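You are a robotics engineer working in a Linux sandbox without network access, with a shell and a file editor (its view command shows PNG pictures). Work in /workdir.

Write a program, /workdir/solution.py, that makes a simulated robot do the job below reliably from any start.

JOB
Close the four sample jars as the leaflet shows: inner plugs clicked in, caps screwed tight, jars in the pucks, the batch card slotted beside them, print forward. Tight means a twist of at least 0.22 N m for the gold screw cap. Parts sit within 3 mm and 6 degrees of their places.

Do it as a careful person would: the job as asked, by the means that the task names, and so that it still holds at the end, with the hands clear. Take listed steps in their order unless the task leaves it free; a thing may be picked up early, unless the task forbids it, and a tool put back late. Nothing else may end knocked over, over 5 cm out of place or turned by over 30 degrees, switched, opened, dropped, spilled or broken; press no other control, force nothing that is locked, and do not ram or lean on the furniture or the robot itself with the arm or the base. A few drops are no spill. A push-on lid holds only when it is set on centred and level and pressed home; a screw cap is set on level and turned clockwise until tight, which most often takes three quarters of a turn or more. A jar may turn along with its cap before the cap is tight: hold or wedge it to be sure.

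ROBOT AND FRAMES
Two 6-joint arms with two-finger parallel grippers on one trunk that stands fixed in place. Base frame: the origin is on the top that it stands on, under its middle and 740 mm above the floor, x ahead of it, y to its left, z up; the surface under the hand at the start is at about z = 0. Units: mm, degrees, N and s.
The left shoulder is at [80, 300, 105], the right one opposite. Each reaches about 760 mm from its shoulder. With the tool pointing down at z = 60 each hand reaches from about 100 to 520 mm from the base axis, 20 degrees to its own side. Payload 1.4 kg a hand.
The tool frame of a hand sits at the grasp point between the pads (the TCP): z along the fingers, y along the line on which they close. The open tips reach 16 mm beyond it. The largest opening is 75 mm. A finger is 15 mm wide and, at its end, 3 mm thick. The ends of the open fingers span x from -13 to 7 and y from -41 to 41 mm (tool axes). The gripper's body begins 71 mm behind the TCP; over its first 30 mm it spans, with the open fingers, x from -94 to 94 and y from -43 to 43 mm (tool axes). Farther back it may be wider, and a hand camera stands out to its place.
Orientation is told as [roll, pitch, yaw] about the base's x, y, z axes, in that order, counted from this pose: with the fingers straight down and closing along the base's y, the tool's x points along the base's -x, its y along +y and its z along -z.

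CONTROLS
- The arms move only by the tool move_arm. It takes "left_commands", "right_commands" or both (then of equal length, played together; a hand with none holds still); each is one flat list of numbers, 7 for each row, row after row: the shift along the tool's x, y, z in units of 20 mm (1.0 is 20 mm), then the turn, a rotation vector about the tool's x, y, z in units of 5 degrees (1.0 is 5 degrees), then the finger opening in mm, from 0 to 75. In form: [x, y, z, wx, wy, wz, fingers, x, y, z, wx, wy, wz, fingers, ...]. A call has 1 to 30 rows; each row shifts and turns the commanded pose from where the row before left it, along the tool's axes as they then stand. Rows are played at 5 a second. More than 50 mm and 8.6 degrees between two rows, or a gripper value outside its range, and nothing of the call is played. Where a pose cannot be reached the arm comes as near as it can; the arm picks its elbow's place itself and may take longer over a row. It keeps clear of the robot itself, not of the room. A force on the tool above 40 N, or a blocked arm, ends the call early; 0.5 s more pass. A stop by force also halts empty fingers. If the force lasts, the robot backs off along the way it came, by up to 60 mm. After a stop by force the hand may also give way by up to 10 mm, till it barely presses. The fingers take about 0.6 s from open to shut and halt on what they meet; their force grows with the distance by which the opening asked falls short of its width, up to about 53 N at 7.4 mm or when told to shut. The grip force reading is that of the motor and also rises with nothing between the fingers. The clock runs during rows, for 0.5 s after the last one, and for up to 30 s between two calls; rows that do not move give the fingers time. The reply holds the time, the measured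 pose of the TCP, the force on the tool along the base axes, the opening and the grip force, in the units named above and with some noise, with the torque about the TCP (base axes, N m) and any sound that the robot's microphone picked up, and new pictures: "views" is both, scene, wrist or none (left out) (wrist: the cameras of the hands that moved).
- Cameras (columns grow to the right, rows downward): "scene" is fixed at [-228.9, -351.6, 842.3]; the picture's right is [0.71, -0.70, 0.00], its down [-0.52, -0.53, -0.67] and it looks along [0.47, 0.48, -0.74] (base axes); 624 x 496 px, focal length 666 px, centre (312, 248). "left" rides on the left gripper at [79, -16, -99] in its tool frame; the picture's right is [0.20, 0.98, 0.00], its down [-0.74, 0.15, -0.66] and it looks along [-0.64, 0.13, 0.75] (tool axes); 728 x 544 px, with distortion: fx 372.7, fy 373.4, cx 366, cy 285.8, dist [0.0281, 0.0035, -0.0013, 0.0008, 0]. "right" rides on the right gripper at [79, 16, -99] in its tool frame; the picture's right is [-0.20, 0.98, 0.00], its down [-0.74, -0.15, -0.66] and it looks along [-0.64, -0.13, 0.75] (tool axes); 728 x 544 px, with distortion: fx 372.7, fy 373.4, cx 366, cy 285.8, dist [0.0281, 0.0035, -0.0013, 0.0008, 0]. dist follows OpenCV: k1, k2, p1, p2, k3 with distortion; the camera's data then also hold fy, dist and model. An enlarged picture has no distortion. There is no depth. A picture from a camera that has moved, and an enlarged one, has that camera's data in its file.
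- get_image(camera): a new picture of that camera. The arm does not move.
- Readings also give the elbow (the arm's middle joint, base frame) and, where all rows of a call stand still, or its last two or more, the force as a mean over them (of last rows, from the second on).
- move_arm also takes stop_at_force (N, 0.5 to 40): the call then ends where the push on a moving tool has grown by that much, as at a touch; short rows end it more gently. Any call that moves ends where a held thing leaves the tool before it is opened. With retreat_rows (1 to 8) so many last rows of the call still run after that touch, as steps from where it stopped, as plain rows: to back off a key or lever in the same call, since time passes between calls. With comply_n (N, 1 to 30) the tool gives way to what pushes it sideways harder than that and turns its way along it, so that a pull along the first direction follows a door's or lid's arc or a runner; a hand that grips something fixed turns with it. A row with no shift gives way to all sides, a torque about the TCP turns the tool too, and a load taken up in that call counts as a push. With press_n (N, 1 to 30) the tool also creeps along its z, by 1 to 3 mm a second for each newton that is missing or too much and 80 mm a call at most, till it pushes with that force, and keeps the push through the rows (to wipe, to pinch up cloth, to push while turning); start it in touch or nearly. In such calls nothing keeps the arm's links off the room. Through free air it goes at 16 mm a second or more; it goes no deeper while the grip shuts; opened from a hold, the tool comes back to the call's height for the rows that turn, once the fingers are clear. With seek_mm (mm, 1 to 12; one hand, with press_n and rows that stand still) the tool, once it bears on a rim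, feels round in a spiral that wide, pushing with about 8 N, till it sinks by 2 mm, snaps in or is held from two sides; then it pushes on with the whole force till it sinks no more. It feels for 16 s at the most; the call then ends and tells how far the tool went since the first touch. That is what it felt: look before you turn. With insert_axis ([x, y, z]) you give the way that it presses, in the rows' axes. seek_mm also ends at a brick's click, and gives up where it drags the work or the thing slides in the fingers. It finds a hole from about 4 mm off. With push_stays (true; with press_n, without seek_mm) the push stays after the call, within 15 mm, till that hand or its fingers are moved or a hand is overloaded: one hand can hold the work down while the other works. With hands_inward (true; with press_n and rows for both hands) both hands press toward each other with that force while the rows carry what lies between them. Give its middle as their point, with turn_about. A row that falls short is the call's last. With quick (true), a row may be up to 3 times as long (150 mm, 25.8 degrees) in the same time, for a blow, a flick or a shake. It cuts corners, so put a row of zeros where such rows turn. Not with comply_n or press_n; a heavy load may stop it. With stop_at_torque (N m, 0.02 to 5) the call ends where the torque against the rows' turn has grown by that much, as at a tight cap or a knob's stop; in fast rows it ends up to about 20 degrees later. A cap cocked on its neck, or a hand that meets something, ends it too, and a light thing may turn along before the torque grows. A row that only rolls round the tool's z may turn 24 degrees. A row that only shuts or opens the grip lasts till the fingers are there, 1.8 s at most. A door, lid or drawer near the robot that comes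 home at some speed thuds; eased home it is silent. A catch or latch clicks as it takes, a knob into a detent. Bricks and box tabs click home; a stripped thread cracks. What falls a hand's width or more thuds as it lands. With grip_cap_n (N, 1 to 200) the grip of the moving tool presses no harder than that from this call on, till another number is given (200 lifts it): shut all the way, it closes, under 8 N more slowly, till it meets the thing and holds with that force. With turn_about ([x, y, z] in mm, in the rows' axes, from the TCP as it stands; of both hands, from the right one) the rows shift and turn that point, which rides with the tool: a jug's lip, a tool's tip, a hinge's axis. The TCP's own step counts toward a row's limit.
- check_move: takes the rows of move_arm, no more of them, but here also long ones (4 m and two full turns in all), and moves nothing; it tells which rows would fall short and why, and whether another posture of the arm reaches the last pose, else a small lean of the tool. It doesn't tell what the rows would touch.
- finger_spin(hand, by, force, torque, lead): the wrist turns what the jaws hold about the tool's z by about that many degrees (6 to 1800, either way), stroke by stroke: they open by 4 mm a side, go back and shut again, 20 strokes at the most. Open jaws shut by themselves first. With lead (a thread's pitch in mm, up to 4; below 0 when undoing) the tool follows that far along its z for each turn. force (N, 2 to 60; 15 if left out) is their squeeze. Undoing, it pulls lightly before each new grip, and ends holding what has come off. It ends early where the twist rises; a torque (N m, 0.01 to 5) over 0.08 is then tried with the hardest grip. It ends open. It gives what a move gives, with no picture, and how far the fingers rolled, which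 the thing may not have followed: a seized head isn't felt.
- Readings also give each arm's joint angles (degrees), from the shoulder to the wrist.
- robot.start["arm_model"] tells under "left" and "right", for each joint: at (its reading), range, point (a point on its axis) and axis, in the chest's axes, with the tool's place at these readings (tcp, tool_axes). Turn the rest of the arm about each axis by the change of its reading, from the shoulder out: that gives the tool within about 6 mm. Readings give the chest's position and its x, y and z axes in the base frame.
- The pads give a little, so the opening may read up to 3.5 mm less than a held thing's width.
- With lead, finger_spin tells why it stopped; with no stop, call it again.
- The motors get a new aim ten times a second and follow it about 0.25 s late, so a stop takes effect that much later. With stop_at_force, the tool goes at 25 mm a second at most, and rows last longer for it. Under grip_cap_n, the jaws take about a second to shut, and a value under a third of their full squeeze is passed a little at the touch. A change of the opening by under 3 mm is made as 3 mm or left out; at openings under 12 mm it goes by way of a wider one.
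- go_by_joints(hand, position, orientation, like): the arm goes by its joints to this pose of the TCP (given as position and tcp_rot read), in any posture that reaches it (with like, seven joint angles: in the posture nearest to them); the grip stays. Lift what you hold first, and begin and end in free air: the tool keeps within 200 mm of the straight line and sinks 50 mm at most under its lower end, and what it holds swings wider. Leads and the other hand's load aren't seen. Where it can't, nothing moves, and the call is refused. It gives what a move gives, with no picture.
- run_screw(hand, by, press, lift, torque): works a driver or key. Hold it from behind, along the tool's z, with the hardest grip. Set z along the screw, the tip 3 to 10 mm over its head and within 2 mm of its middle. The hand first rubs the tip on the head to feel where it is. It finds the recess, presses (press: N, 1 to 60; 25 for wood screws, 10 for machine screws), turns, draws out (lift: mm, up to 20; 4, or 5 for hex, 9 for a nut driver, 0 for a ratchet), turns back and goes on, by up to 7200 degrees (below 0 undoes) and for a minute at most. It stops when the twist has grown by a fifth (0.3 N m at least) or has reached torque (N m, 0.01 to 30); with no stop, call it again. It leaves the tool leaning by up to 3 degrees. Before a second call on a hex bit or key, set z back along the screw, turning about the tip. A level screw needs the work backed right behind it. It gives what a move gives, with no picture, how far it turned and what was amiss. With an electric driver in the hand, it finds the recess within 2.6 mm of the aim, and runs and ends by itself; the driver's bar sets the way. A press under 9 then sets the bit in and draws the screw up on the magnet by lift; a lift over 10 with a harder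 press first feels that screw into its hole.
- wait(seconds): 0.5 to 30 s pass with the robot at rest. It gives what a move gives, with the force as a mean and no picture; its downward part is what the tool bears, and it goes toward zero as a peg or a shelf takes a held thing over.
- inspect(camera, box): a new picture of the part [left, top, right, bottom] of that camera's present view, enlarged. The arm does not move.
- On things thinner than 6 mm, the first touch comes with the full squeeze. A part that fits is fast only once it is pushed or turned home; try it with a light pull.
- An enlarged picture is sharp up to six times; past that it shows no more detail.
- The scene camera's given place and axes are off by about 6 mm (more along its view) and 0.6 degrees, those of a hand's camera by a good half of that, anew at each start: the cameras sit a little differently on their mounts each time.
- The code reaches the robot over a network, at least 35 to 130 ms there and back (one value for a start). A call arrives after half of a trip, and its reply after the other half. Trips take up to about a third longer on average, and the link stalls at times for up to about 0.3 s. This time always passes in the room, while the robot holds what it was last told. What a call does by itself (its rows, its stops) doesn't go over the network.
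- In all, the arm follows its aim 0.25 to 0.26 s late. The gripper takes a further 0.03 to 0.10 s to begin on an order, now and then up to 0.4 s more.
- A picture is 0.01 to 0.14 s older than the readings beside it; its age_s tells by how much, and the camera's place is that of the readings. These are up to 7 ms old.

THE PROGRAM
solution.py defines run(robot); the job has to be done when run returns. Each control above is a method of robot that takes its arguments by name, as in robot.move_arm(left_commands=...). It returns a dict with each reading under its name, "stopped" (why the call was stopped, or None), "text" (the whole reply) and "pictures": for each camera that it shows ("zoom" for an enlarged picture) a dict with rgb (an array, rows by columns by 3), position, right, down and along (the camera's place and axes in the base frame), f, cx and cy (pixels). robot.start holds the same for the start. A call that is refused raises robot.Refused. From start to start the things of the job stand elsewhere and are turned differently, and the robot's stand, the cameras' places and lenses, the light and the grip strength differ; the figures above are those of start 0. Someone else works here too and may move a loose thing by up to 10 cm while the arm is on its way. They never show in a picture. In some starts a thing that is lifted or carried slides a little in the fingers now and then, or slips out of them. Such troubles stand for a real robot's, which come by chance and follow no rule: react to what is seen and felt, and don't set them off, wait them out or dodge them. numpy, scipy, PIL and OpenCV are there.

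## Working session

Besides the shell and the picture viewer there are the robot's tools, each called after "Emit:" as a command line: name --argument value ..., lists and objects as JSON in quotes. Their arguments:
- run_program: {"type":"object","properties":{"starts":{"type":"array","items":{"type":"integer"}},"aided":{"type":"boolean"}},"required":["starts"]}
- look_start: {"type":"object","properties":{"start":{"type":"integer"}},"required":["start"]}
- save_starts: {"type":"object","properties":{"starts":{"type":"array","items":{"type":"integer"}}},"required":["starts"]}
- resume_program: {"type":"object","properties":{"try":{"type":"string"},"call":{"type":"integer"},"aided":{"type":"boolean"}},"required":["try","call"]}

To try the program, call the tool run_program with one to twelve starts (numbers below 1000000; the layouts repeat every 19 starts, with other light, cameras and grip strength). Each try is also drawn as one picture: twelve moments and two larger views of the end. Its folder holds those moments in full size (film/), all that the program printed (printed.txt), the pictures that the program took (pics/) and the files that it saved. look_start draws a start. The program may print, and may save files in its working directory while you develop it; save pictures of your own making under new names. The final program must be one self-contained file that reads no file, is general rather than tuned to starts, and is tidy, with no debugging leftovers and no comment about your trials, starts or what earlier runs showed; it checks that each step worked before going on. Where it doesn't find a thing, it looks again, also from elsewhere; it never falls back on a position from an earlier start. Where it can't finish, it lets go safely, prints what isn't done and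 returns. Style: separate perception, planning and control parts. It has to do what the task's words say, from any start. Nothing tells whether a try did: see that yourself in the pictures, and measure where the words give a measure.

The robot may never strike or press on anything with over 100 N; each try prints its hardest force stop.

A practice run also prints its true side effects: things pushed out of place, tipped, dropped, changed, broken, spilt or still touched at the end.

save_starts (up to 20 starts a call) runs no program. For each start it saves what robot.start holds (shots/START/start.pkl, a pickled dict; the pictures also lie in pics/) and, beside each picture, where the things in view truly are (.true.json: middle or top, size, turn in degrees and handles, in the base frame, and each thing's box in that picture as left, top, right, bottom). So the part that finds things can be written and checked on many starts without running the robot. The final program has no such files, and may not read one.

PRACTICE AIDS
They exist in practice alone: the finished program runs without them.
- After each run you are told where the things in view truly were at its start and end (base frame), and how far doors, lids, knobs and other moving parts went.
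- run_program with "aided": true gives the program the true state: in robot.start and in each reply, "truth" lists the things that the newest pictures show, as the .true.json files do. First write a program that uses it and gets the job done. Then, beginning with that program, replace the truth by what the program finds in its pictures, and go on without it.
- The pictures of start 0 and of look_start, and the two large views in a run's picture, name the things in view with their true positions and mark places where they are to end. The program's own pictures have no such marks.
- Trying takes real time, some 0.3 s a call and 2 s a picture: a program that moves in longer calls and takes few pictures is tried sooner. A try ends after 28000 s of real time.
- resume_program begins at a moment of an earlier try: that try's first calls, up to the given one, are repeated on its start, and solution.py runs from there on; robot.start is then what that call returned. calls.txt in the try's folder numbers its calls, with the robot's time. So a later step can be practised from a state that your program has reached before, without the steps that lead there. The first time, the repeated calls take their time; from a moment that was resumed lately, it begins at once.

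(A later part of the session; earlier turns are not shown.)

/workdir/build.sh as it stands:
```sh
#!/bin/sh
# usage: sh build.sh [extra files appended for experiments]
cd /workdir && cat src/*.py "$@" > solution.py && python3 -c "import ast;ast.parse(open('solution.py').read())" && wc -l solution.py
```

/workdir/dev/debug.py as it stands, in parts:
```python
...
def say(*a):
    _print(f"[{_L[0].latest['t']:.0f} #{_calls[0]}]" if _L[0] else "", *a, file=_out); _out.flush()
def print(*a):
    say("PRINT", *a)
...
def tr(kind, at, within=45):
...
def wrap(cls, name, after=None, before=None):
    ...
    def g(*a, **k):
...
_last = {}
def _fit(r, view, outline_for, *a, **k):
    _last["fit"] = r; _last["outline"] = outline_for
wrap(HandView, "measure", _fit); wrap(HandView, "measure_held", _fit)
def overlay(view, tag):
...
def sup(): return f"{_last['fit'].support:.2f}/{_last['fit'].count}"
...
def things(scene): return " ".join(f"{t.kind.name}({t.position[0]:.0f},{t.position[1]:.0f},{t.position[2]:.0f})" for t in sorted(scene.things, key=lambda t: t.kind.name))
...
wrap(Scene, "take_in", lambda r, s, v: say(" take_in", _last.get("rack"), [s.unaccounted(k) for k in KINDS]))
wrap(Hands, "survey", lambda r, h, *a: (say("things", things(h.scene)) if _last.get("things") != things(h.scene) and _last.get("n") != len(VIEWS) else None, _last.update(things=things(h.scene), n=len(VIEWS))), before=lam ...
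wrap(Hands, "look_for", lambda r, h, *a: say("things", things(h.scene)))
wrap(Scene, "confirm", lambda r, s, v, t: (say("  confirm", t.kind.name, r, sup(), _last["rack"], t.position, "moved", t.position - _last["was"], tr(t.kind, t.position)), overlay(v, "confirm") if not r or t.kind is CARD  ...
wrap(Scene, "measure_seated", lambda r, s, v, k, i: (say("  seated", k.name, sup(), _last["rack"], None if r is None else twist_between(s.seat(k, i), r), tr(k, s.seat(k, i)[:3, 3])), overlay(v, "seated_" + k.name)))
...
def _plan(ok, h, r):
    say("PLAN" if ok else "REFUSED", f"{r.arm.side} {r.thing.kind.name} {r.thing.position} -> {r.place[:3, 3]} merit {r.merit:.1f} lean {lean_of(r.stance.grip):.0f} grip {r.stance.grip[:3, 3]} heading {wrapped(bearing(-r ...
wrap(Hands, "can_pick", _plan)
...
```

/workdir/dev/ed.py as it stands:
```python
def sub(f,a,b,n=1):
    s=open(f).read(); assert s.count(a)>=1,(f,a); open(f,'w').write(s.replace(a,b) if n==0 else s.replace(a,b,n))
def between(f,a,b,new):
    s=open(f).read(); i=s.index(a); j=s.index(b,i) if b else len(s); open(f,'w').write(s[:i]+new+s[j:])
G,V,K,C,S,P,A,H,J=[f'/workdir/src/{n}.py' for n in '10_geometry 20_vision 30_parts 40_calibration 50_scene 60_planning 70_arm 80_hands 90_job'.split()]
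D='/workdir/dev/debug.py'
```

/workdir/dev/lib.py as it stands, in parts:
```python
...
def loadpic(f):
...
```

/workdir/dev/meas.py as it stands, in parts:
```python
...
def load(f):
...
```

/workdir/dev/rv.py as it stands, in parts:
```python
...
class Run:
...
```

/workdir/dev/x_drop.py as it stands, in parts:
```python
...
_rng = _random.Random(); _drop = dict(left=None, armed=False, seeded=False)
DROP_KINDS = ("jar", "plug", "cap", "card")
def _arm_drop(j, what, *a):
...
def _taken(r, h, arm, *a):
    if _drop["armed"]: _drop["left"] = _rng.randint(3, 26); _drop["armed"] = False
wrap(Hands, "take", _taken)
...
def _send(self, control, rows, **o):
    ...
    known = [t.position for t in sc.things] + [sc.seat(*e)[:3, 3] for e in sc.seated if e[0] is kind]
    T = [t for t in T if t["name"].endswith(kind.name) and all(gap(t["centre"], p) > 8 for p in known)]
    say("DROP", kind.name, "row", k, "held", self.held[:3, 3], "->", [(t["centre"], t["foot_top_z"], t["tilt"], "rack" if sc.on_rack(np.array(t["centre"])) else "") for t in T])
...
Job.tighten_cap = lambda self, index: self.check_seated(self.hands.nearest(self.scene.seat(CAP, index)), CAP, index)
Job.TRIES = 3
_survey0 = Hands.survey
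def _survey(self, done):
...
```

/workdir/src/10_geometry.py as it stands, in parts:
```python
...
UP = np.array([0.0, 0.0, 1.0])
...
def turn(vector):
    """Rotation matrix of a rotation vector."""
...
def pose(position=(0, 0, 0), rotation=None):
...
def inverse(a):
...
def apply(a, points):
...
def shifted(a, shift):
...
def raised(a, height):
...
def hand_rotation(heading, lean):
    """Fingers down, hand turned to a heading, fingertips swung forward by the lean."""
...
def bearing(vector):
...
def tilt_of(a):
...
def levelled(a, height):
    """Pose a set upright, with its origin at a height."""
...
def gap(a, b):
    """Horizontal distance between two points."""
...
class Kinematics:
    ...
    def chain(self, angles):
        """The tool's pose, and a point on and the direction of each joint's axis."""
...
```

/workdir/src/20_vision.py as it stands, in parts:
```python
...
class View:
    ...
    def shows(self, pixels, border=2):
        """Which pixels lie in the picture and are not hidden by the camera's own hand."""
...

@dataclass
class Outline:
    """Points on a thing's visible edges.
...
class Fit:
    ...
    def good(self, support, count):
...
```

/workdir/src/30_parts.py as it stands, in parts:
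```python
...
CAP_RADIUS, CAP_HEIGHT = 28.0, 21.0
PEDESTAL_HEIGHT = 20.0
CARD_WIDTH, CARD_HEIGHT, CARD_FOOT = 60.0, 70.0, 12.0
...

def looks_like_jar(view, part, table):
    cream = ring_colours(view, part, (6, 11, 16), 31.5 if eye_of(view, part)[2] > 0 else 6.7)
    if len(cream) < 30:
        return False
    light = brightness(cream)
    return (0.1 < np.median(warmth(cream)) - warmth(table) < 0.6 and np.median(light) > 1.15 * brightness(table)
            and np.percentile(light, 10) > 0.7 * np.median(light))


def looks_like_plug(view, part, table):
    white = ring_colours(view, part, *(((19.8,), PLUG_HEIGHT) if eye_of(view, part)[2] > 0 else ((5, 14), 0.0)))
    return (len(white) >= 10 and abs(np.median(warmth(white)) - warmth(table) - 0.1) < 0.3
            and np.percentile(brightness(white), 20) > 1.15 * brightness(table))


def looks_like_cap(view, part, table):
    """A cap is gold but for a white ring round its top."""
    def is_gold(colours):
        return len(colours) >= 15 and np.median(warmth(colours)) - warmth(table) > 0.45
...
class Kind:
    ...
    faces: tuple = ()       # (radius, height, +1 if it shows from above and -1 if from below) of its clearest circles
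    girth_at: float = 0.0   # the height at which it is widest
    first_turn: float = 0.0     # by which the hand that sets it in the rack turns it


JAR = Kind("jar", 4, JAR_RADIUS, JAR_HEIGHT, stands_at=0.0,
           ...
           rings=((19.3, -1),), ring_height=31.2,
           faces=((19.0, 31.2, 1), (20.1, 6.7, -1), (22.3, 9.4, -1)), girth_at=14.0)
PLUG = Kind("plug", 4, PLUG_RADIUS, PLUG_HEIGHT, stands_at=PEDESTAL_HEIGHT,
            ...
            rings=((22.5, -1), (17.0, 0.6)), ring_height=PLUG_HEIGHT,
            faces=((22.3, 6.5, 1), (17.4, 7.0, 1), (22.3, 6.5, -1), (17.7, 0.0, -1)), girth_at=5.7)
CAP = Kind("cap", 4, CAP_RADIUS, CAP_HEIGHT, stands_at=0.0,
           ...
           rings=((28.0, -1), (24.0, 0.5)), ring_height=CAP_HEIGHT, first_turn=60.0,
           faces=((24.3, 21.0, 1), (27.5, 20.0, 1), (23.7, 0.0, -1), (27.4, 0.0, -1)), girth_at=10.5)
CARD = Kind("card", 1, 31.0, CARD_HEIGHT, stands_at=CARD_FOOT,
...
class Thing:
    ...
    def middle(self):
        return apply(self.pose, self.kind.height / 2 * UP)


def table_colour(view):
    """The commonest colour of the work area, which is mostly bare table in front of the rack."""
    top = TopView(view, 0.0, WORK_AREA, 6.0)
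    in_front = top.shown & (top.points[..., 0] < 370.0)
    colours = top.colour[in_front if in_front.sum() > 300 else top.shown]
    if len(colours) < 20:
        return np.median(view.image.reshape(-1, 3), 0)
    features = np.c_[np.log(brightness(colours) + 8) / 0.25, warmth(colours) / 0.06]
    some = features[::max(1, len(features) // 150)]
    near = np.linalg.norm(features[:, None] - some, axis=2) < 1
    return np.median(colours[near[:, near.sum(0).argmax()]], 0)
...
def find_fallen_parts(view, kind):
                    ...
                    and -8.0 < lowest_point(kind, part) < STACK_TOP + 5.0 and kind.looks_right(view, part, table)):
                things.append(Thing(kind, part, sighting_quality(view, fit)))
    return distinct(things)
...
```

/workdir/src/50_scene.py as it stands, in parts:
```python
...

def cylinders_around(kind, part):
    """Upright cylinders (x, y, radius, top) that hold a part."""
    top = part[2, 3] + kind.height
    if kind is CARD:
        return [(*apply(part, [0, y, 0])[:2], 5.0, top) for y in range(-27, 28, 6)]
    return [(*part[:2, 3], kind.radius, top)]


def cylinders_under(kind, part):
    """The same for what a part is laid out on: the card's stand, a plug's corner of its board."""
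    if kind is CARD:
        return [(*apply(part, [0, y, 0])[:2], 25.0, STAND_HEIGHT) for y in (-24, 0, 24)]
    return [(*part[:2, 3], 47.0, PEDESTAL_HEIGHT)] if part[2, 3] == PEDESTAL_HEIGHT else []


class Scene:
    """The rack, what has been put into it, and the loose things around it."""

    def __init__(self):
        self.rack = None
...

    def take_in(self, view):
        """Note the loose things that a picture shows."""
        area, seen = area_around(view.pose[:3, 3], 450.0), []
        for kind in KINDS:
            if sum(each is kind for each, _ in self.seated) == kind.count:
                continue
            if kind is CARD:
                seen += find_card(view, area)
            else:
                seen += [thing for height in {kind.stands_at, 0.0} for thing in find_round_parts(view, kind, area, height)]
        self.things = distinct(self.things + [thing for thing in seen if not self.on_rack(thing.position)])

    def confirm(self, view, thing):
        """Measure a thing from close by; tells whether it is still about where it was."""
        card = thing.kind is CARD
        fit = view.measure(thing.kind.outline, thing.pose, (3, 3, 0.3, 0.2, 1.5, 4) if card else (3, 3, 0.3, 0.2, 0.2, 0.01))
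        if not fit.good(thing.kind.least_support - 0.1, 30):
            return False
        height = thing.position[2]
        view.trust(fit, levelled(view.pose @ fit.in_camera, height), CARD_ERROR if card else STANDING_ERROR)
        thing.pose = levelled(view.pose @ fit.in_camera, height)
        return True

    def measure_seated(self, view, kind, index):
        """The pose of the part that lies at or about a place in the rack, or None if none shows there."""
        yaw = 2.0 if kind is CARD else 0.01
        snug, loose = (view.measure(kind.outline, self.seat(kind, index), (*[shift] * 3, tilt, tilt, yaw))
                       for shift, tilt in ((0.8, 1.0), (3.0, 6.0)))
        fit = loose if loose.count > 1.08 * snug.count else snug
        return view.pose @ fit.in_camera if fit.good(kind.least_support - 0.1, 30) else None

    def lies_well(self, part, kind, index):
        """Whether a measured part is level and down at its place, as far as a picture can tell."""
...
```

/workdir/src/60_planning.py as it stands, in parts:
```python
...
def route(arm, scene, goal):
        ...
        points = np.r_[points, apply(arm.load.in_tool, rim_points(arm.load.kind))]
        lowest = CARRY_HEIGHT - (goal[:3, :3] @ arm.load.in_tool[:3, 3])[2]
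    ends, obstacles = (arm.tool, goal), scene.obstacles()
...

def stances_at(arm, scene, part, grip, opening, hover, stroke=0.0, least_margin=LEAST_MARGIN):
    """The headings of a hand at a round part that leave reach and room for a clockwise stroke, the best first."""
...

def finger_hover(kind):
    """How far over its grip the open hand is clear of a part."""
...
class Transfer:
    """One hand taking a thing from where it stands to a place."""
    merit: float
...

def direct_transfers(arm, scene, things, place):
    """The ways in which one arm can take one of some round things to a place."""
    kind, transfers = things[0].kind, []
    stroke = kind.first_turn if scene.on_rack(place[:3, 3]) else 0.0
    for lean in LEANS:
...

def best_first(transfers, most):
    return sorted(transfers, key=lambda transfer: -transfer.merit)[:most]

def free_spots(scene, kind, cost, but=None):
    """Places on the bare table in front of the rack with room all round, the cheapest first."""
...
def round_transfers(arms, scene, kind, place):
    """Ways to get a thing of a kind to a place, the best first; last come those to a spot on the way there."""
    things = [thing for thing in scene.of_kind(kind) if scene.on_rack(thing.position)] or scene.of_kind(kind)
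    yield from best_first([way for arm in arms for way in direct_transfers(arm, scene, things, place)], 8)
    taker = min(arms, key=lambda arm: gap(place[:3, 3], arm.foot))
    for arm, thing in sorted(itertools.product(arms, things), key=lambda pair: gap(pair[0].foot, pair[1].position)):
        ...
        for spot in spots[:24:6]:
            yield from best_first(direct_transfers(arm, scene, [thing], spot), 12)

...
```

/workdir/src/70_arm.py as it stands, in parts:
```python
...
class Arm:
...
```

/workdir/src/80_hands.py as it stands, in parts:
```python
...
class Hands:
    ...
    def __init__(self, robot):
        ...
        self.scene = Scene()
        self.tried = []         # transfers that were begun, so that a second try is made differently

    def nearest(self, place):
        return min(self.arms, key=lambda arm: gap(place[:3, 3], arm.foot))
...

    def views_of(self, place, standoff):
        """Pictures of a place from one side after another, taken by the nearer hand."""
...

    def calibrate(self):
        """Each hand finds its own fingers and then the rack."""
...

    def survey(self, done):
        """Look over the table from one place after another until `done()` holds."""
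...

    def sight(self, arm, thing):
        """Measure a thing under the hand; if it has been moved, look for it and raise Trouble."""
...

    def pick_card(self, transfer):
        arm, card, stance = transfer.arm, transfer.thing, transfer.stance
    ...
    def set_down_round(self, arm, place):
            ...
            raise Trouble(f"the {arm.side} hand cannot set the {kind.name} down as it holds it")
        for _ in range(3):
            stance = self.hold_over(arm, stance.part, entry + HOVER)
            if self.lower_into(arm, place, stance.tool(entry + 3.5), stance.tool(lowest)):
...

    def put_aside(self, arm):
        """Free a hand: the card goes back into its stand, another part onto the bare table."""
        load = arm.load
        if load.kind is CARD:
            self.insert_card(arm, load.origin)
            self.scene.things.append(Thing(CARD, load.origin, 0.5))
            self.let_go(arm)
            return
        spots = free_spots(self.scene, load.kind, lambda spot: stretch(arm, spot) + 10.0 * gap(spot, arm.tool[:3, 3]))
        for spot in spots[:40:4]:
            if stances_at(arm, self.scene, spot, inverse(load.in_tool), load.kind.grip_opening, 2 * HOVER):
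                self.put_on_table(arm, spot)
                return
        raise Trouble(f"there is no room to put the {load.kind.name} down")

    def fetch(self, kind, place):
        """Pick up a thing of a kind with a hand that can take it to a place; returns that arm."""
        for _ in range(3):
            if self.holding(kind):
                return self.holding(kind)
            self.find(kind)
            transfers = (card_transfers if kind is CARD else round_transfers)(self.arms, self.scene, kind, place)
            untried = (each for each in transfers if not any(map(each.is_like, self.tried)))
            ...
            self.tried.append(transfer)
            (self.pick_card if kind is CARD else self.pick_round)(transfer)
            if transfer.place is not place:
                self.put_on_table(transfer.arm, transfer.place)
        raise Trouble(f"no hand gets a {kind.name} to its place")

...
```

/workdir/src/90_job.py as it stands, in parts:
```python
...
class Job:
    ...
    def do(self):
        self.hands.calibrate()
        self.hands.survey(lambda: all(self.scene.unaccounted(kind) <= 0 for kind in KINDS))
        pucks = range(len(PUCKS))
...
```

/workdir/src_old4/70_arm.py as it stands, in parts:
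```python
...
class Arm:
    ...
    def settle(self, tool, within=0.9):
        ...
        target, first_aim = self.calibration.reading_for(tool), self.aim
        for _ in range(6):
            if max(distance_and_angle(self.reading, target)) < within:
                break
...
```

```bash
cd /workdir/dev && cat > e1.py <<'EOF'
from ed import *
# ---- parts
between(K,'def looks_like_jar','def looks_like_cap','''def looks_like_jar(view, part, table):
    from_above = eye_of(view, part)[2] > 0
    cream = ring_colours(view, part, (6, 11, 16), 31.5 if from_above else 6.7)
    if len(cream) < 30:
        return False
    light = brightness(cream)
    return ((0.1 if from_above else 0.16) < np.median(warmth(cream)) - warmth(table) < 0.6
            and np.median(light) > 1.15 * brightness(table) and np.percentile(light, 10) > 0.7 * np.median(light))


def looks_like_plug(view, part, table):
    from_above = eye_of(view, part)[2] > 0
    white = ring_colours(view, part, (19.8,), PLUG_HEIGHT) if from_above else ring_colours(view, part, (5, 14), 0.0)
    return (len(white) >= 10 and -0.2 < np.median(warmth(white)) - warmth(table) < (0.4 if from_above else 0.2)
            and np.percentile(brightness(white), 20) > 1.15 * brightness(table))


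''')
sub(K,'''        return apply(self.pose, self.kind.height / 2 * UP)
''','''        return apply(self.pose, self.kind.height / 2 * UP)

    @property
    def stands(self):
        """Whether it stands upright, on the table or as it was laid out; else it has fallen."""
        return self.kind is CARD or (tilt_of(self.pose) < 0.1 and self.position[2] in (0.0, self.kind.stands_at))


def as_standing(kind, part):
    """A measured pose, made exact if it is about that of a standing part."""
    heights = [height for height in (0.0, kind.stands_at) if abs(part[2, 3] - height) < 4.0 and tilt_of(part) < 4.5]
    return levelled(part, heights[0]) if heights else part
''')
sub(K,'''    girth_at: float = 0.0   # the height at which it is widest
''','''    girth_at: float = 0.0   # the height at which it is widest
    falls_upright: float = 0.0  # the tilt from which it still comes to stand
    may_drop: float = 4.0
''')
sub(K,'girth_at=14.0)','girth_at=14.0, falls_upright=25.0)')
sub(K,'girth_at=5.7)','girth_at=5.7,\n            falls_upright=78.0, may_drop=36.0)')
sub(K,'girth_at=10.5)','girth_at=10.5,\n           falls_upright=35.0)')
sub(K,'things.append(Thing(kind, part, sighting_quality(view, fit)))','things.append(Thing(kind, as_standing(kind, part), sighting_quality(view, fit)))')
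s=open(K).read()
s+='''

def find_standing_parts(view, kind):
    area = area_around(view.pose[:3, 3], 450.0)
    if kind is CARD:
        return find_card(view, area)
    return [thing for height in {kind.stands_at, 0.0} for thing in find_round_parts(view, kind, area, height)]
'''
open(K,'w').write(s)
sub(K,'PEDESTAL_HEIGHT = 20.0','BOARD_HEIGHT, PEDESTAL_HEIGHT = 8.5, 20.0')
# ---- scene
between(S,'def cylinders_around','class Scene','''def cylinders_around(kind, part):
    """Upright cylinders (x, y, radius, top) that hold a part."""
    if kind is CARD:
        return [(*apply(part, [0, y, 0])[:2], 5.0, part[2, 3] + CARD_HEIGHT) for y in range(-27, 28, 6)]
    points = apply(part, rim_points(kind))
    middle = points[:, :2].mean(0)
    return [(*middle, np.linalg.norm(points[:, :2] - middle, axis=1).max(), points[:, 2].max())]


def cylinders_under(kind, part):
    """The same for what a part is laid out on: the card's stand, a plug's pedestal and its corner of the board."""
    if kind is CARD:
        return [(*apply(part, [0, y, 0])[:2], 25.0, STAND_HEIGHT) for y in (-24, 0, 24)]
    if part[2, 3] == PEDESTAL_HEIGHT:
        return [(*part[:2, 3], 19.0, PEDESTAL_HEIGHT), (*part[:2, 3], 47.0, BOARD_HEIGHT)]
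    return []


''')
between(S,'    def take_in(self, view):','    def confirm(self','''    def take_in(self, view):
        """Note the standing things that a picture shows."""
        seen = [thing for kind in KINDS for thing in find_standing_parts(view, kind)]
        self.things = distinct(self.things + [thing for thing in seen if not self.on_rack(thing.position)])

    def strangers(self, view, kind):
        """The parts of a kind in a picture that are not known yet, however and wherever they lie."""
        seen = [] if kind is CARD else find_fallen_parts(view, kind)
        seen += [thing for thing in distinct(find_standing_parts(view, kind))
                 if all(gap(thing.middle, other.middle) > 20.0 for other in seen)
                 and (kind is CARD or not self.on_rack(thing.position))]
        known = self.of_kind(kind) + [Thing(kind, self.seat(*each), 1.0) for each in self.seated if each[0] is kind]
        return [thing for thing in seen if all(gap(thing.middle, other.middle) > 14.0 for other in known)]

    def add(self, thing):
        """Note a part that has turned up; it may have fallen into a place where it belongs."""
        for index in range(thing.kind.count):
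            if (thing.kind, index) not in self.seated and self.lies_well(thing.pose, thing.kind, index):
                self.seated.append((thing.kind, index))
                return
        self.things.append(thing)

    def confirm_fallen(self, view, thing):
        """Measure anew how a fallen part lies; tells whether the picture shows it well."""
        fit = view.measure(thing.kind.outline, thing.pose, (3, 3, 3, 4, 4, 0.01))
        part = view.pose @ fit.in_camera
        shown = fit.good(thing.kind.least_support - 0.05, 50) and shows_a_face(view, part)
        if shown:
            thing.pose = as_standing(thing.kind, part)
        return shown

''')
sub(S,'''        if not fit.good(thing.kind.least_support - 0.1, 30):
            return False
        height = thing.position[2]
''','''        height = thing.position[2]
        if not fit.good(thing.kind.least_support - 0.1, 30) or abs((view.pose @ fit.in_camera)[2, 3] - height) > 6.0:
            return False
''')
# ---- planning
sub(P,"lowest = CARRY_HEIGHT - (goal[:3, :3] @ arm.load.in_tool[:3, 3])[2]","lowest = CARRY_HEIGHT + goal[2, 3] - lowest_point(arm.load.kind, goal @ arm.load.in_tool)")
between(P,'def stances_at(','def finger_hover','''def suitability(arm, stance, opening, hover, obstacles, stroke=0.0, least_margin=LEAST_MARGIN):
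    """How much reach and room a stance leaves for coming down and for a clockwise stroke; None if too little."""
    tools = [stance.tool(0.0, angle) for angle in np.linspace(0.0, stroke, 1 + math.ceil(stroke / 30.0))]
    margin = min(arm.margin(tool) for tool in [stance.tool(hover), *tools])
    if margin <= least_margin:
        return None
    points = hand_points(opening)
    room = min(room_for(arm, tool, points, obstacles) for tool in tools)
    from_own_arm = min(room_from_own_arm(arm, tool) for tool in tools) - 5.0
    if room <= 1.0 or from_own_arm <= -12.0:
        return None
    return min(room, from_own_arm, 10.0) + 0.5 * min(margin, 8.0)


def stances_at(arm, scene, part, grip, opening, hover, stroke=0.0, least_margin=LEAST_MARGIN):
    """The headings that suit a hand at a round part, the best first."""
    outward = bearing(part[:3, 3] - arm.foot) - bearing(part[:3, 0]) + stroke / 2
    if max(arm.margin(spun(part, outward + further) @ grip) for further in (-70, 0, 70)) < -20.0:
        return []
    stances, obstacles = [], scene.obstacles(but=part[:3, 3])
    for further in range(-90, 91, 15):
        stance = Stance(0.0, spun(part, outward + further), grip)
        merit = suitability(arm, stance, opening, hover, obstacles, stroke, least_margin)
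        if merit is not None:
            stances.append(Stance(merit - 0.03 * abs(further), stance.part, grip))
    return best_first(stances)


''')
between(P,'def best_first','def free_spots','')
sub(P,'''@dataclass
class Stance:''','''def best_first(ways, most=None):
    return sorted(ways, key=lambda way: -way.merit)[:most]


@dataclass
class Stance:''')
sub(P,'''    things = [thing for thing in scene.of_kind(kind) if scene.on_rack(thing.position)] or scene.of_kind(kind)
    yield from best_first([way for arm in arms for way in direct_transfers(arm, scene, things, place)], 8)
''','''    things = [thing for thing in scene.of_kind(kind) if thing.stands]
    for thing in scene.of_kind(kind):
        if not thing.stands:
            yield from best_first([way for arm in arms for way in righting_transfers(arm, scene, thing)], 6)
    yield from best_first([way for arm in arms for way in direct_transfers(arm, scene, kind, things, place)], 8)
''')
sub(P,'''    """Ways to get a thing of a kind to a place, the best first; last come those to a spot on the way there."""''',
'''    """Ways to get a thing of a kind to a place, the best first.

    Before them come those that stand a fallen one up, after them those to a spot on the way there.
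    """''')
sub(P,'direct_transfers(arm, scene, [thing], spot)','direct_transfers(arm, scene, kind, [thing], spot)')
sub(P,'def direct_transfers(arm, scene, things, place):','def direct_transfers(arm, scene, kind, things, place):')
sub(P,'    kind, transfers = things[0].kind, []\n','    transfers = []\n')
sub(P,'''def free_spots(''','''def releases(kind, in_tool):
    """Stances over the origin for letting go of a held part, so that it comes to rest as near upright as may be."""
    points, stances = hand_points(kind.grip_opening), []
    for lean in range(-69, 70, 3):
        tool = pose(rotation=hand_rotation(0.0, lean))
        part, body = tool @ in_tool, apply(tool, points[points[:, 2] <= BODY_BEGINS])
        table = min(lowest_point(kind, part), apply(tool, TIP_CORNERS)[:, 2].min(), body[:, 2].min() - 7.0)
        drop, tilt = lowest_point(kind, part) - table, tilt_of(part)
        rests_at = 0.0 if tilt < kind.falls_upright else 90.0
        if drop < kind.may_drop and (rests_at == 0.0 or (kind is not PLUG and abs(tilt - 90.0) < 15.0)):
            merit = -rests_at - 0.3 * abs(tilt - rests_at) - 0.5 * drop - 0.08 * abs(lean - LEANS[0])
            stances.append(Stance(merit, np.eye(4), shifted(tool, -part[:3, 3] * [1, 1, 0] - table * UP)))
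    return best_first(stances)


def righting_transfers(arm, scene, thing):
    """The grips across a fallen part's level diameter from which the hand can turn it toward upright."""
    kind, axis = thing.kind, thing.pose[:3, 2]
    girth = apply(thing.pose, kind.girth_at * UP)
    tips = max(girth[2] - 5.0, lowest_point(kind, thing.pose) - 0.5)
    headings = range(0, 360, 20) if math.hypot(*axis[:2]) < 0.05 else (bearing(axis), bearing(-axis))
    obstacles, transfers = scene.obstacles(but=thing.position) - [0.0, 0.0, 4.0, 4.0], []
    for lean in range(-48, 49, 6):
        for heading in headings:
            upright = pose([girth[0], girth[1], tips - kind.tips_at], turn([0, 0, heading]))
            stance = Stance(0.0, upright, grip_in_part(kind, lean))
            merit = suitability(arm, stance, kind.grip_opening, 2 * kind.radius, obstacles)
            for release in [] if merit is None else releases(kind, inverse(stance.tool()) @ thing.pose)[:1]:
                transfers.append(Transfer(merit + release.merit - stretch(arm, girth) / 3e4, arm, thing, stance, None))
    return transfers


def free_spots(''')
sub(P,'''    """One hand taking a thing from where it stands to a place."""''','''    """One hand taking a thing to a place; with no place, to wherever it can be stood up."""''')
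# ---- hands
sub(H,'''is made differently
''','''is made differently
        self.vain_searches = []
''')
between(H,'    def views_of(','    def calibrate','''    def views_of(self, place, standoff, leans=(0.0,)):
        """Pictures of a place from one side after another, taken by the nearer hand."""
        arm = self.nearest(place)
        for lean, further in itertools.product(leans, (0.0, 55.0, -55.0)):
            tool = viewpoint(arm, place[:3, 3], standoff, further, lean)
            if tool is not None and self.can_go(arm, eased(arm, tool)):
                arm.opening = WIDEST
                self.travel(arm, eased(arm, tool))
                yield self.look(arm)

''')
between(H,'    def survey(','    def sight(','''    def views_of_table(self):
        """Pictures of the whole table, from one place after another."""
        for aside, arm, lookout in itertools.product((0.0, 17.0), self.arms, LOOKOUTS):
            tool = lookout_pose(arm, lookout, aside)
            if self.can_go(arm, tool):
                arm.opening = WIDEST
                self.travel(arm, tool)
                yield self.look(arm)

    def survey(self):
        """Look over the table until all parts have been seen."""
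        for view in self.views_of_table():
            self.scene.take_in(view)
            if all(self.scene.unaccounted(kind) <= 0 for kind in KINDS):
                return

    def search(self, kind, views):
        """Go through pictures until no part of a kind is missing; one that lies oddly is looked at closely."""
        for view in views:
            for thing in self.scene.strangers(view, kind)[:self.scene.unaccounted(kind) + 1]:
                closer = self.views_of(thing.pose, 110.0, (24.0,) if 45.0 < tilt_of(thing.pose) < 135.0 else (0.0,))
                if thing.stands or any(self.scene.confirm_fallen(each, thing) for each in closer):
                    self.scene.add(thing)
                if self.scene.unaccounted(kind) <= 0:
                    return

    def look_for(self, kind, place, *first_views):
        """Search round a place for a part that is missing."""
        if self.scene.unaccounted(kind) > 0:
            self.search(kind, itertools.chain(first_views, self.views_of(place, 170.0, (0.0, 24.0))))

    def find(self, kind):
        """Search the whole table for missing parts, and make sure that a loose one is known."""
        patience = 1 if self.scene.of_kind(kind) else 3
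        if self.scene.unaccounted(kind) > 0 and self.vain_searches.count(kind) < patience:
            self.search(kind, self.views_of_table())
            self.vain_searches += [kind] * (self.scene.unaccounted(kind) > 0)
        if not self.scene.of_kind(kind):
            raise Trouble(f"no loose {kind.name} is to be seen")

''')
sub(H,'''    def pick_card(self''','''    def pick_fallen(self, transfer):
        arm, thing, stance = transfer.arm, transfer.thing, transfer.stance
        arm.opening = thing.kind.grip_opening
        hover = apply(thing.pose, rim_points(thing.kind))[:, 2].max() - stance.part[2, 3] - thing.kind.tips_at + HOVER
        self.travel(arm, stance.tool(hover + 10.0))
        view, was_at = self.look(arm), thing.middle
        if shows_a_face(view, thing.pose) and self.scene.confirm_fallen(view, thing):
            stance.part[:3, 3] += thing.middle - was_at
        arm.move(stance.tool(hover), stride=20.0)
        arm.settle(stance.tool(hover))
        arm.move(stance.tool(-1.0), stride=6.0, rest=1)
        try:
            self.take(arm, thing, thing.pose)
        except Trouble:
            self.scene.things.remove(thing)
            arm.lost = thing.kind
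            raise
        arm.move(stance.tool(hover), stride=8.0)

    def pick_card(self''')
between(H,'    def put_aside(','    def fetch(','''    def put_aside(self, arm):
        """Free a hand: the card goes back into its stand, another part onto the bare table, turned toward upright."""
        kind = arm.load.kind
        if kind is CARD:
            stand = arm.load.origin
            self.insert_card(arm, stand)
            self.scene.things.append(Thing(CARD, stand, 0.5))
            self.let_go(arm)
            return
        spots = free_spots(self.scene, kind, lambda spot: stretch(arm, spot) + 10.0 * gap(spot, arm.tool[:3, 3]))
        for release, spot in itertools.product(releases(kind, arm.load.in_tool)[:6], spots[:90:3]):
            for stance in stances_at(arm, self.scene, spot, release.grip, kind.grip_opening, 2 * HOVER)[:1]:
                if self.can_go(arm, stance.tool(2 * HOVER), stance.tool()):
                    self.travel(arm, stance.tool(2 * HOVER))
                    arm.settle(stance.tool(2 * HOVER), within=1.8)
                    arm.move(stance.tool(-1.0), stride=4.0, rest=1)
                    self.let_go(arm)
                    self.look_for(kind, spot)
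                    return
        raise Trouble(f"there is no room to put the {kind.name} down")

''')
sub(H,'''        for _ in range(3):
            if self.holding(kind):''','''        for _ in range(6):
            if self.holding(kind):''')
sub(H,'''            (self.pick_card if kind is CARD else self.pick_round)(transfer)
            if transfer.place is not place:
                self.put_on_table(transfer.arm, transfer.place)
''','''            if transfer.place is None:
                self.pick_fallen(transfer)
                self.put_aside(transfer.arm)
            else:
                (self.pick_card if kind is CARD else self.pick_round)(transfer)
                if transfer.place is not place:
                    self.put_on_table(transfer.arm, transfer.place)
''')
sub(J,"self.hands.survey(lambda: all(self.scene.unaccounted(kind) <= 0 for kind in KINDS))","self.hands.survey()")
# ---- debug
sub(D,'''wrap(Hands, "survey", lambda r, h, *a: (say("things", things(h.scene)) if _last.get("things") != things(h.scene) and _last.get("n") != len(VIEWS) else None, _last.update(things=things(h.scene), n=len(VIEWS))), before=lambda h, *a: _last.update(n=len(VIEWS)))
wrap(Hands, "look_for", lambda r, h, *a: say("things", things(h.scene)))''','''wrap(Hands, "survey", lambda r, h: say("things", things(h.scene)))
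wrap(Hands, "search", lambda r, h, kind, v: say("searched", kind.name, "missing", h.scene.unaccounted(kind), " ".join(f"{t.middle.round()}t{tilt_of(t.pose):.0f}" for t in h.scene.of_kind(kind)), [i for k, i in h.scene.seated if k is kind]))
wrap(Scene, "strangers", lambda r, s, v, kind: say(" strangers", [f"{t.middle.round()}t{tilt_of(t.pose):.0f}q{t.quality:.2f}{'S' * t.stands} {tr(kind, t.middle, 25)}" for t in r]))
wrap(Scene, "confirm_fallen", lambda r, s, v, t: (say("  confirm_fallen", r, sup(), t.middle, f"t{tilt_of(t.pose):.0f}", tr(t.kind, t.middle, 25)), overlay(v, "fallen")))
wrap(Hands, "let_go", before=lambda h, arm: say("  let go", f"tilt {tilt_of(arm.held):.0f} low {lowest_point(arm.load.kind, arm.held):.1f} at {arm.held[:2, 3]} hand tilt {180 - tilt_of(arm.tool):.0f}", arm.value("force")) if not h.scene.on_rack(arm.held[:3, 3]) else 0)''')
sub(D,"-> {r.place[:3, 3]} merit","-> {None if r.place is None else r.place[:3, 3]} merit")
sub(D,'''"moved", t.position - _last["was"],''','''"moved", t.position - _last["was"], f"dz {_last['dz']:.1f}",''')
sub(D,'''def _fit(r, view, outline_for, *a, **k):
''','''def _fit(r, view, outline_for, *a, **k):
    _last["dz"] = (view.pose @ r.in_camera)[2, 3] - a[0][2, 3]
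''')
between('/workdir/dev/x_drop.py','_survey0 = ','def print','''_views0 = Hands.views_of_table
Hands.views_of_table = lambda self: itertools.islice(_views0(self), 20)
''')
sub('/workdir/dev/x_drop.py','Job.TRIES = 3','Job.TRIES = 4')
sub('/workdir/dev/x_drop.py','DROP_KINDS = ("jar", "plug", "cap", "card")','DROP_KINDS = ("jar", "plug", "cap")')
sub('/workdir/dev/x_drop.py','_rng.randint(3, 26)','_rng.randint(3, 20)')
sub('/workdir/dev/x_drop.py','''    T = [t for t in T if t["name"].endswith(kind.name) and all(gap(t["centre"], p) > 8 for p in known)]''','''    T = [t for t in T if t["name"].endswith(kind.name) and all(gap(t["centre"], p) > 18 for p in known)]''')
s=open('/workdir/dev/x_drop.py').read()+'Job.slot_card = lambda self: None\n'; open('/workdir/dev/x_drop.py','w').write(s)
EOF
python3 e1.py && cd .. && sh build.sh dev/debug.py dev/x_drop.py && cd dev && cat > t6.py <<'EOF'
# planning of rightings, offline
from rv import *
R=Run('050_start100'); snaps=pickle.load(open(R.dir+'log.pkl','rb'))[3]; s=snaps[sorted(snaps)[5]][1]
class L: latest=dict(R.start,pictures={h:loadpic(R.dir+f'pics/000_{h}.png') for h in('left','right')})
arms=[Arm(L,h) for h in('left','right')]
for arm,a in zip(arms,s['arms']): arm.calibration.state=a['state']
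sc=Scene(); sc.rack=s['rack']; KK={k.name:k for k in KINDS}; sc.things=[Thing(KK[k],p,q) for k,p,q in s['things']]; sc.seated=[(KK[k],i) for k,i in s['seated']]; sc.emptied=s['emptied']
def lean_of(g): return -math.degrees(math.atan2(-g[0, 2], -g[2, 2]))
for kind in (PLUG,CAP,JAR):
  for tilt,az in((180,0),(168,40),(90,0),(90,90),(90,45),(25,0),(25,90),(40,180),(0.5,0)):
    if kind is PLUG and tilt==90: continue
    p=pose([300,300,0],turn([0,0,az])@turn([0,tilt,0])); p=raised(p,-lowest_point(kind,p))
    t0=time.time(); T=best_first([w for a in arms for w in righting_transfers(a,sc,Thing(kind,p,1))],6); t1=time.time()-t0
    if not T: print(kind.name,tilt,az,'none'); continue
    w=T[0]; in_tool=inverse(w.stance.tool())@p; rel=releases(kind,in_tool); r=rel[0]
    spots=free_spots(sc,kind,lambda spot: stretch(w.arm,spot)+10*gap(spot,p[:3,3])); t0=time.time()
    got=next(((k,sp,st) for k,rr in enumerate(rel[:6]) for sp in spots[:90:3] for st in stances_at(w.arm,sc,sp,rr.grip,kind.grip_opening,12)[:1]),None)
    print(kind.name,tilt,az,f'n{len(T)} {t1:.1f}s merit {w.merit:.1f} {w.arm.side} lean {lean_of(w.stance.grip):.0f} head {bearing(w.stance.part[:3,0]):.0f} -> lean {lean_of(r.grip):.0f} tilt {tilt_of(r.grip@in_tool):.0f} drop {lowest_point(kind,r.grip@in_tool):.0f}',got and (got[0],got[1][:2,3],round(bearing(got[2].part[:3,0]))),f'{time.time()-t0:.1f}s')
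EOF
python3 t6.py
```

```text
2413 solution.py
plug 180 0 none
plug 168 40 none
plug 25 0 n6 0.2s merit 12.1 left lean 0 head 0 -> lean 21 tilt 4 drop 0 (0, array([310., 300.]), 0) 0.0s
plug 25 90 n6 0.7s merit 13.7 left lean -12 head 90 -> lean 12 tilt 1 drop -0 (0, array([310., 300.]), 0) 0.0s
plug 40 180 n6 0.2s merit 10.9 left lean 18 head 0 -> lean -21 tilt 1 drop 0 (0, array([310., 300.]), -90) 0.0s
plug 0.5 0 n6 2.9s merit 13.8 left lean 12 head 0 -> lean 12 tilt 0 drop -0 (0, array([310., 300.]), 0) 0.0s
cap 180 0 n6 2.0s merit -80.0 left lean -36 head -140 -> lean 51 tilt 93 drop 0 (0, array([310., 300.]), 15) 0.0s
cap 168 40 n3 0.2s merit -85.4 left lean 42 head 40 -> lean -48 tilt 102 drop 2 (0, array([310., 300.]), -90) 0.0s
cap 90 0 n6 0.2s merit -2.2 left lean -6 head 0 -> lean 51 tilt 33 drop 3 (0, array([310., 300.]), 15) 0.0s
cap 90 90 n6 0.5s merit 8.7 left lean -36 head 90 -> lean 45 tilt 9 drop 0 (0, array([310., 300.]), 15) 0.0s
cap 90 45 n6 0.3s merit -76.0 left lean 12 head 45 -> lean 12 tilt 90 drop 0 (0, array([310., 300.]), 0) 0.0s
cap 25 0 n6 0.1s merit 12.7 left lean 0 head 0 -> lean 24 tilt 1 drop 0 (0, array([310., 300.]), 0) 0.0s
cap 25 90 n6 0.5s merit 13.7 left lean -12 head 90 -> lean 12 tilt 1 drop -0 (0, array([310., 300.]), 0) 0.0s
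cap 40 180 n6 0.1s merit 11.1 left lean 18 head 0 -> lean -21 tilt 1 drop 0 (0, array([310., 300.]), -90) 0.0s
cap 0.5 0 n6 2.2s merit 13.8 left lean 12 head 0 -> lean 12 tilt 0 drop 0 (0, array([310., 300.]), 0) 0.0s
jar 180 0 n6 2.9s merit -78.9 left lean -42 head -140 -> lean 48 tilt 90 drop 0 (0, array([310., 300.]), 15) 0.0s
jar 168 40 n6 0.3s merit -80.2 left lean -48 head -140 -> lean 51 tilt 93 drop 0 (0, array([310., 300.]), 15) 0.0s
jar 90 0 n6 0.2s merit -76.0 left lean 12 head 0 -> lean 12 tilt 90 drop -0 (0, array([310., 300.]), 0) 0.0s
jar 90 90 n6 0.5s merit 8.7 left lean -36 head 90 -> lean 45 tilt 9 drop -0 (0, array([310., 300.]), 15) 0.0s
jar 90 45 n6 0.3s merit -76.0 left lean 12 head 45 -> lean 12 tilt 90 drop 0 (0, array([310., 300.]), 0) 0.0s
jar 25 0 n6 0.2s merit 12.7 left lean 0 head 0 -> lean 24 tilt 1 drop 0 (0, array([310., 300.]), 0) 0.0s
jar 25 90 n6 0.7s merit 13.7 left lean -12 head 90 -> lean 12 tilt 1 drop -0 (0, array([310., 300.]), 0) 0.0s
jar 40 180 n6 0.2s merit 11.0 left lean 18 head 0 -> lean -21 tilt 1 drop -0 (0, array([310., 300.]), -90) 0.0s
jar 0.5 0 n6 3.3s merit 13.8 left lean 12 head 0 -> lean 12 tilt 0 drop -0 (0, array([310., 300.]), 0) 0.0s
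```

```bash
cd /workdir; ls; wc -l src/* src_old6/*; cat build.sh
```

```text
build.sh
dev
pics
runs
shots
solution.py
src
src_old1
src_old2
src_old3
src_old4
src_old5
src_old6
start0
v
   190 src/10_geometry.py
   222 src/20_vision.py
   469 src/30_parts.py
   128 src/40_calibration.py
   150 src/50_scene.py
   324 src/60_planning.py
   191 src/70_arm.py
   343 src/80_hands.py
   253 src/90_job.py
   184 src_old6/10_geometry.py
   188 src_old6/20_vision.py
   384 src_old6/30_parts.py
   128 src_old6/40_calibration.py
   128 src_old6/50_scene.py
   282 src_old6/60_planning.py
   190 src_old6/70_arm.py
   295 src_old6/80_hands.py
   253 src_old6/90_job.py
  4302 total
#!/bin/sh
# usage: sh build.sh [extra files appended for experiments]
cd /workdir && cat src/*.py "$@" > solution.py && python3 -c "import ast;ast.parse(open('solution.py').read())" && wc -l solution.py
```

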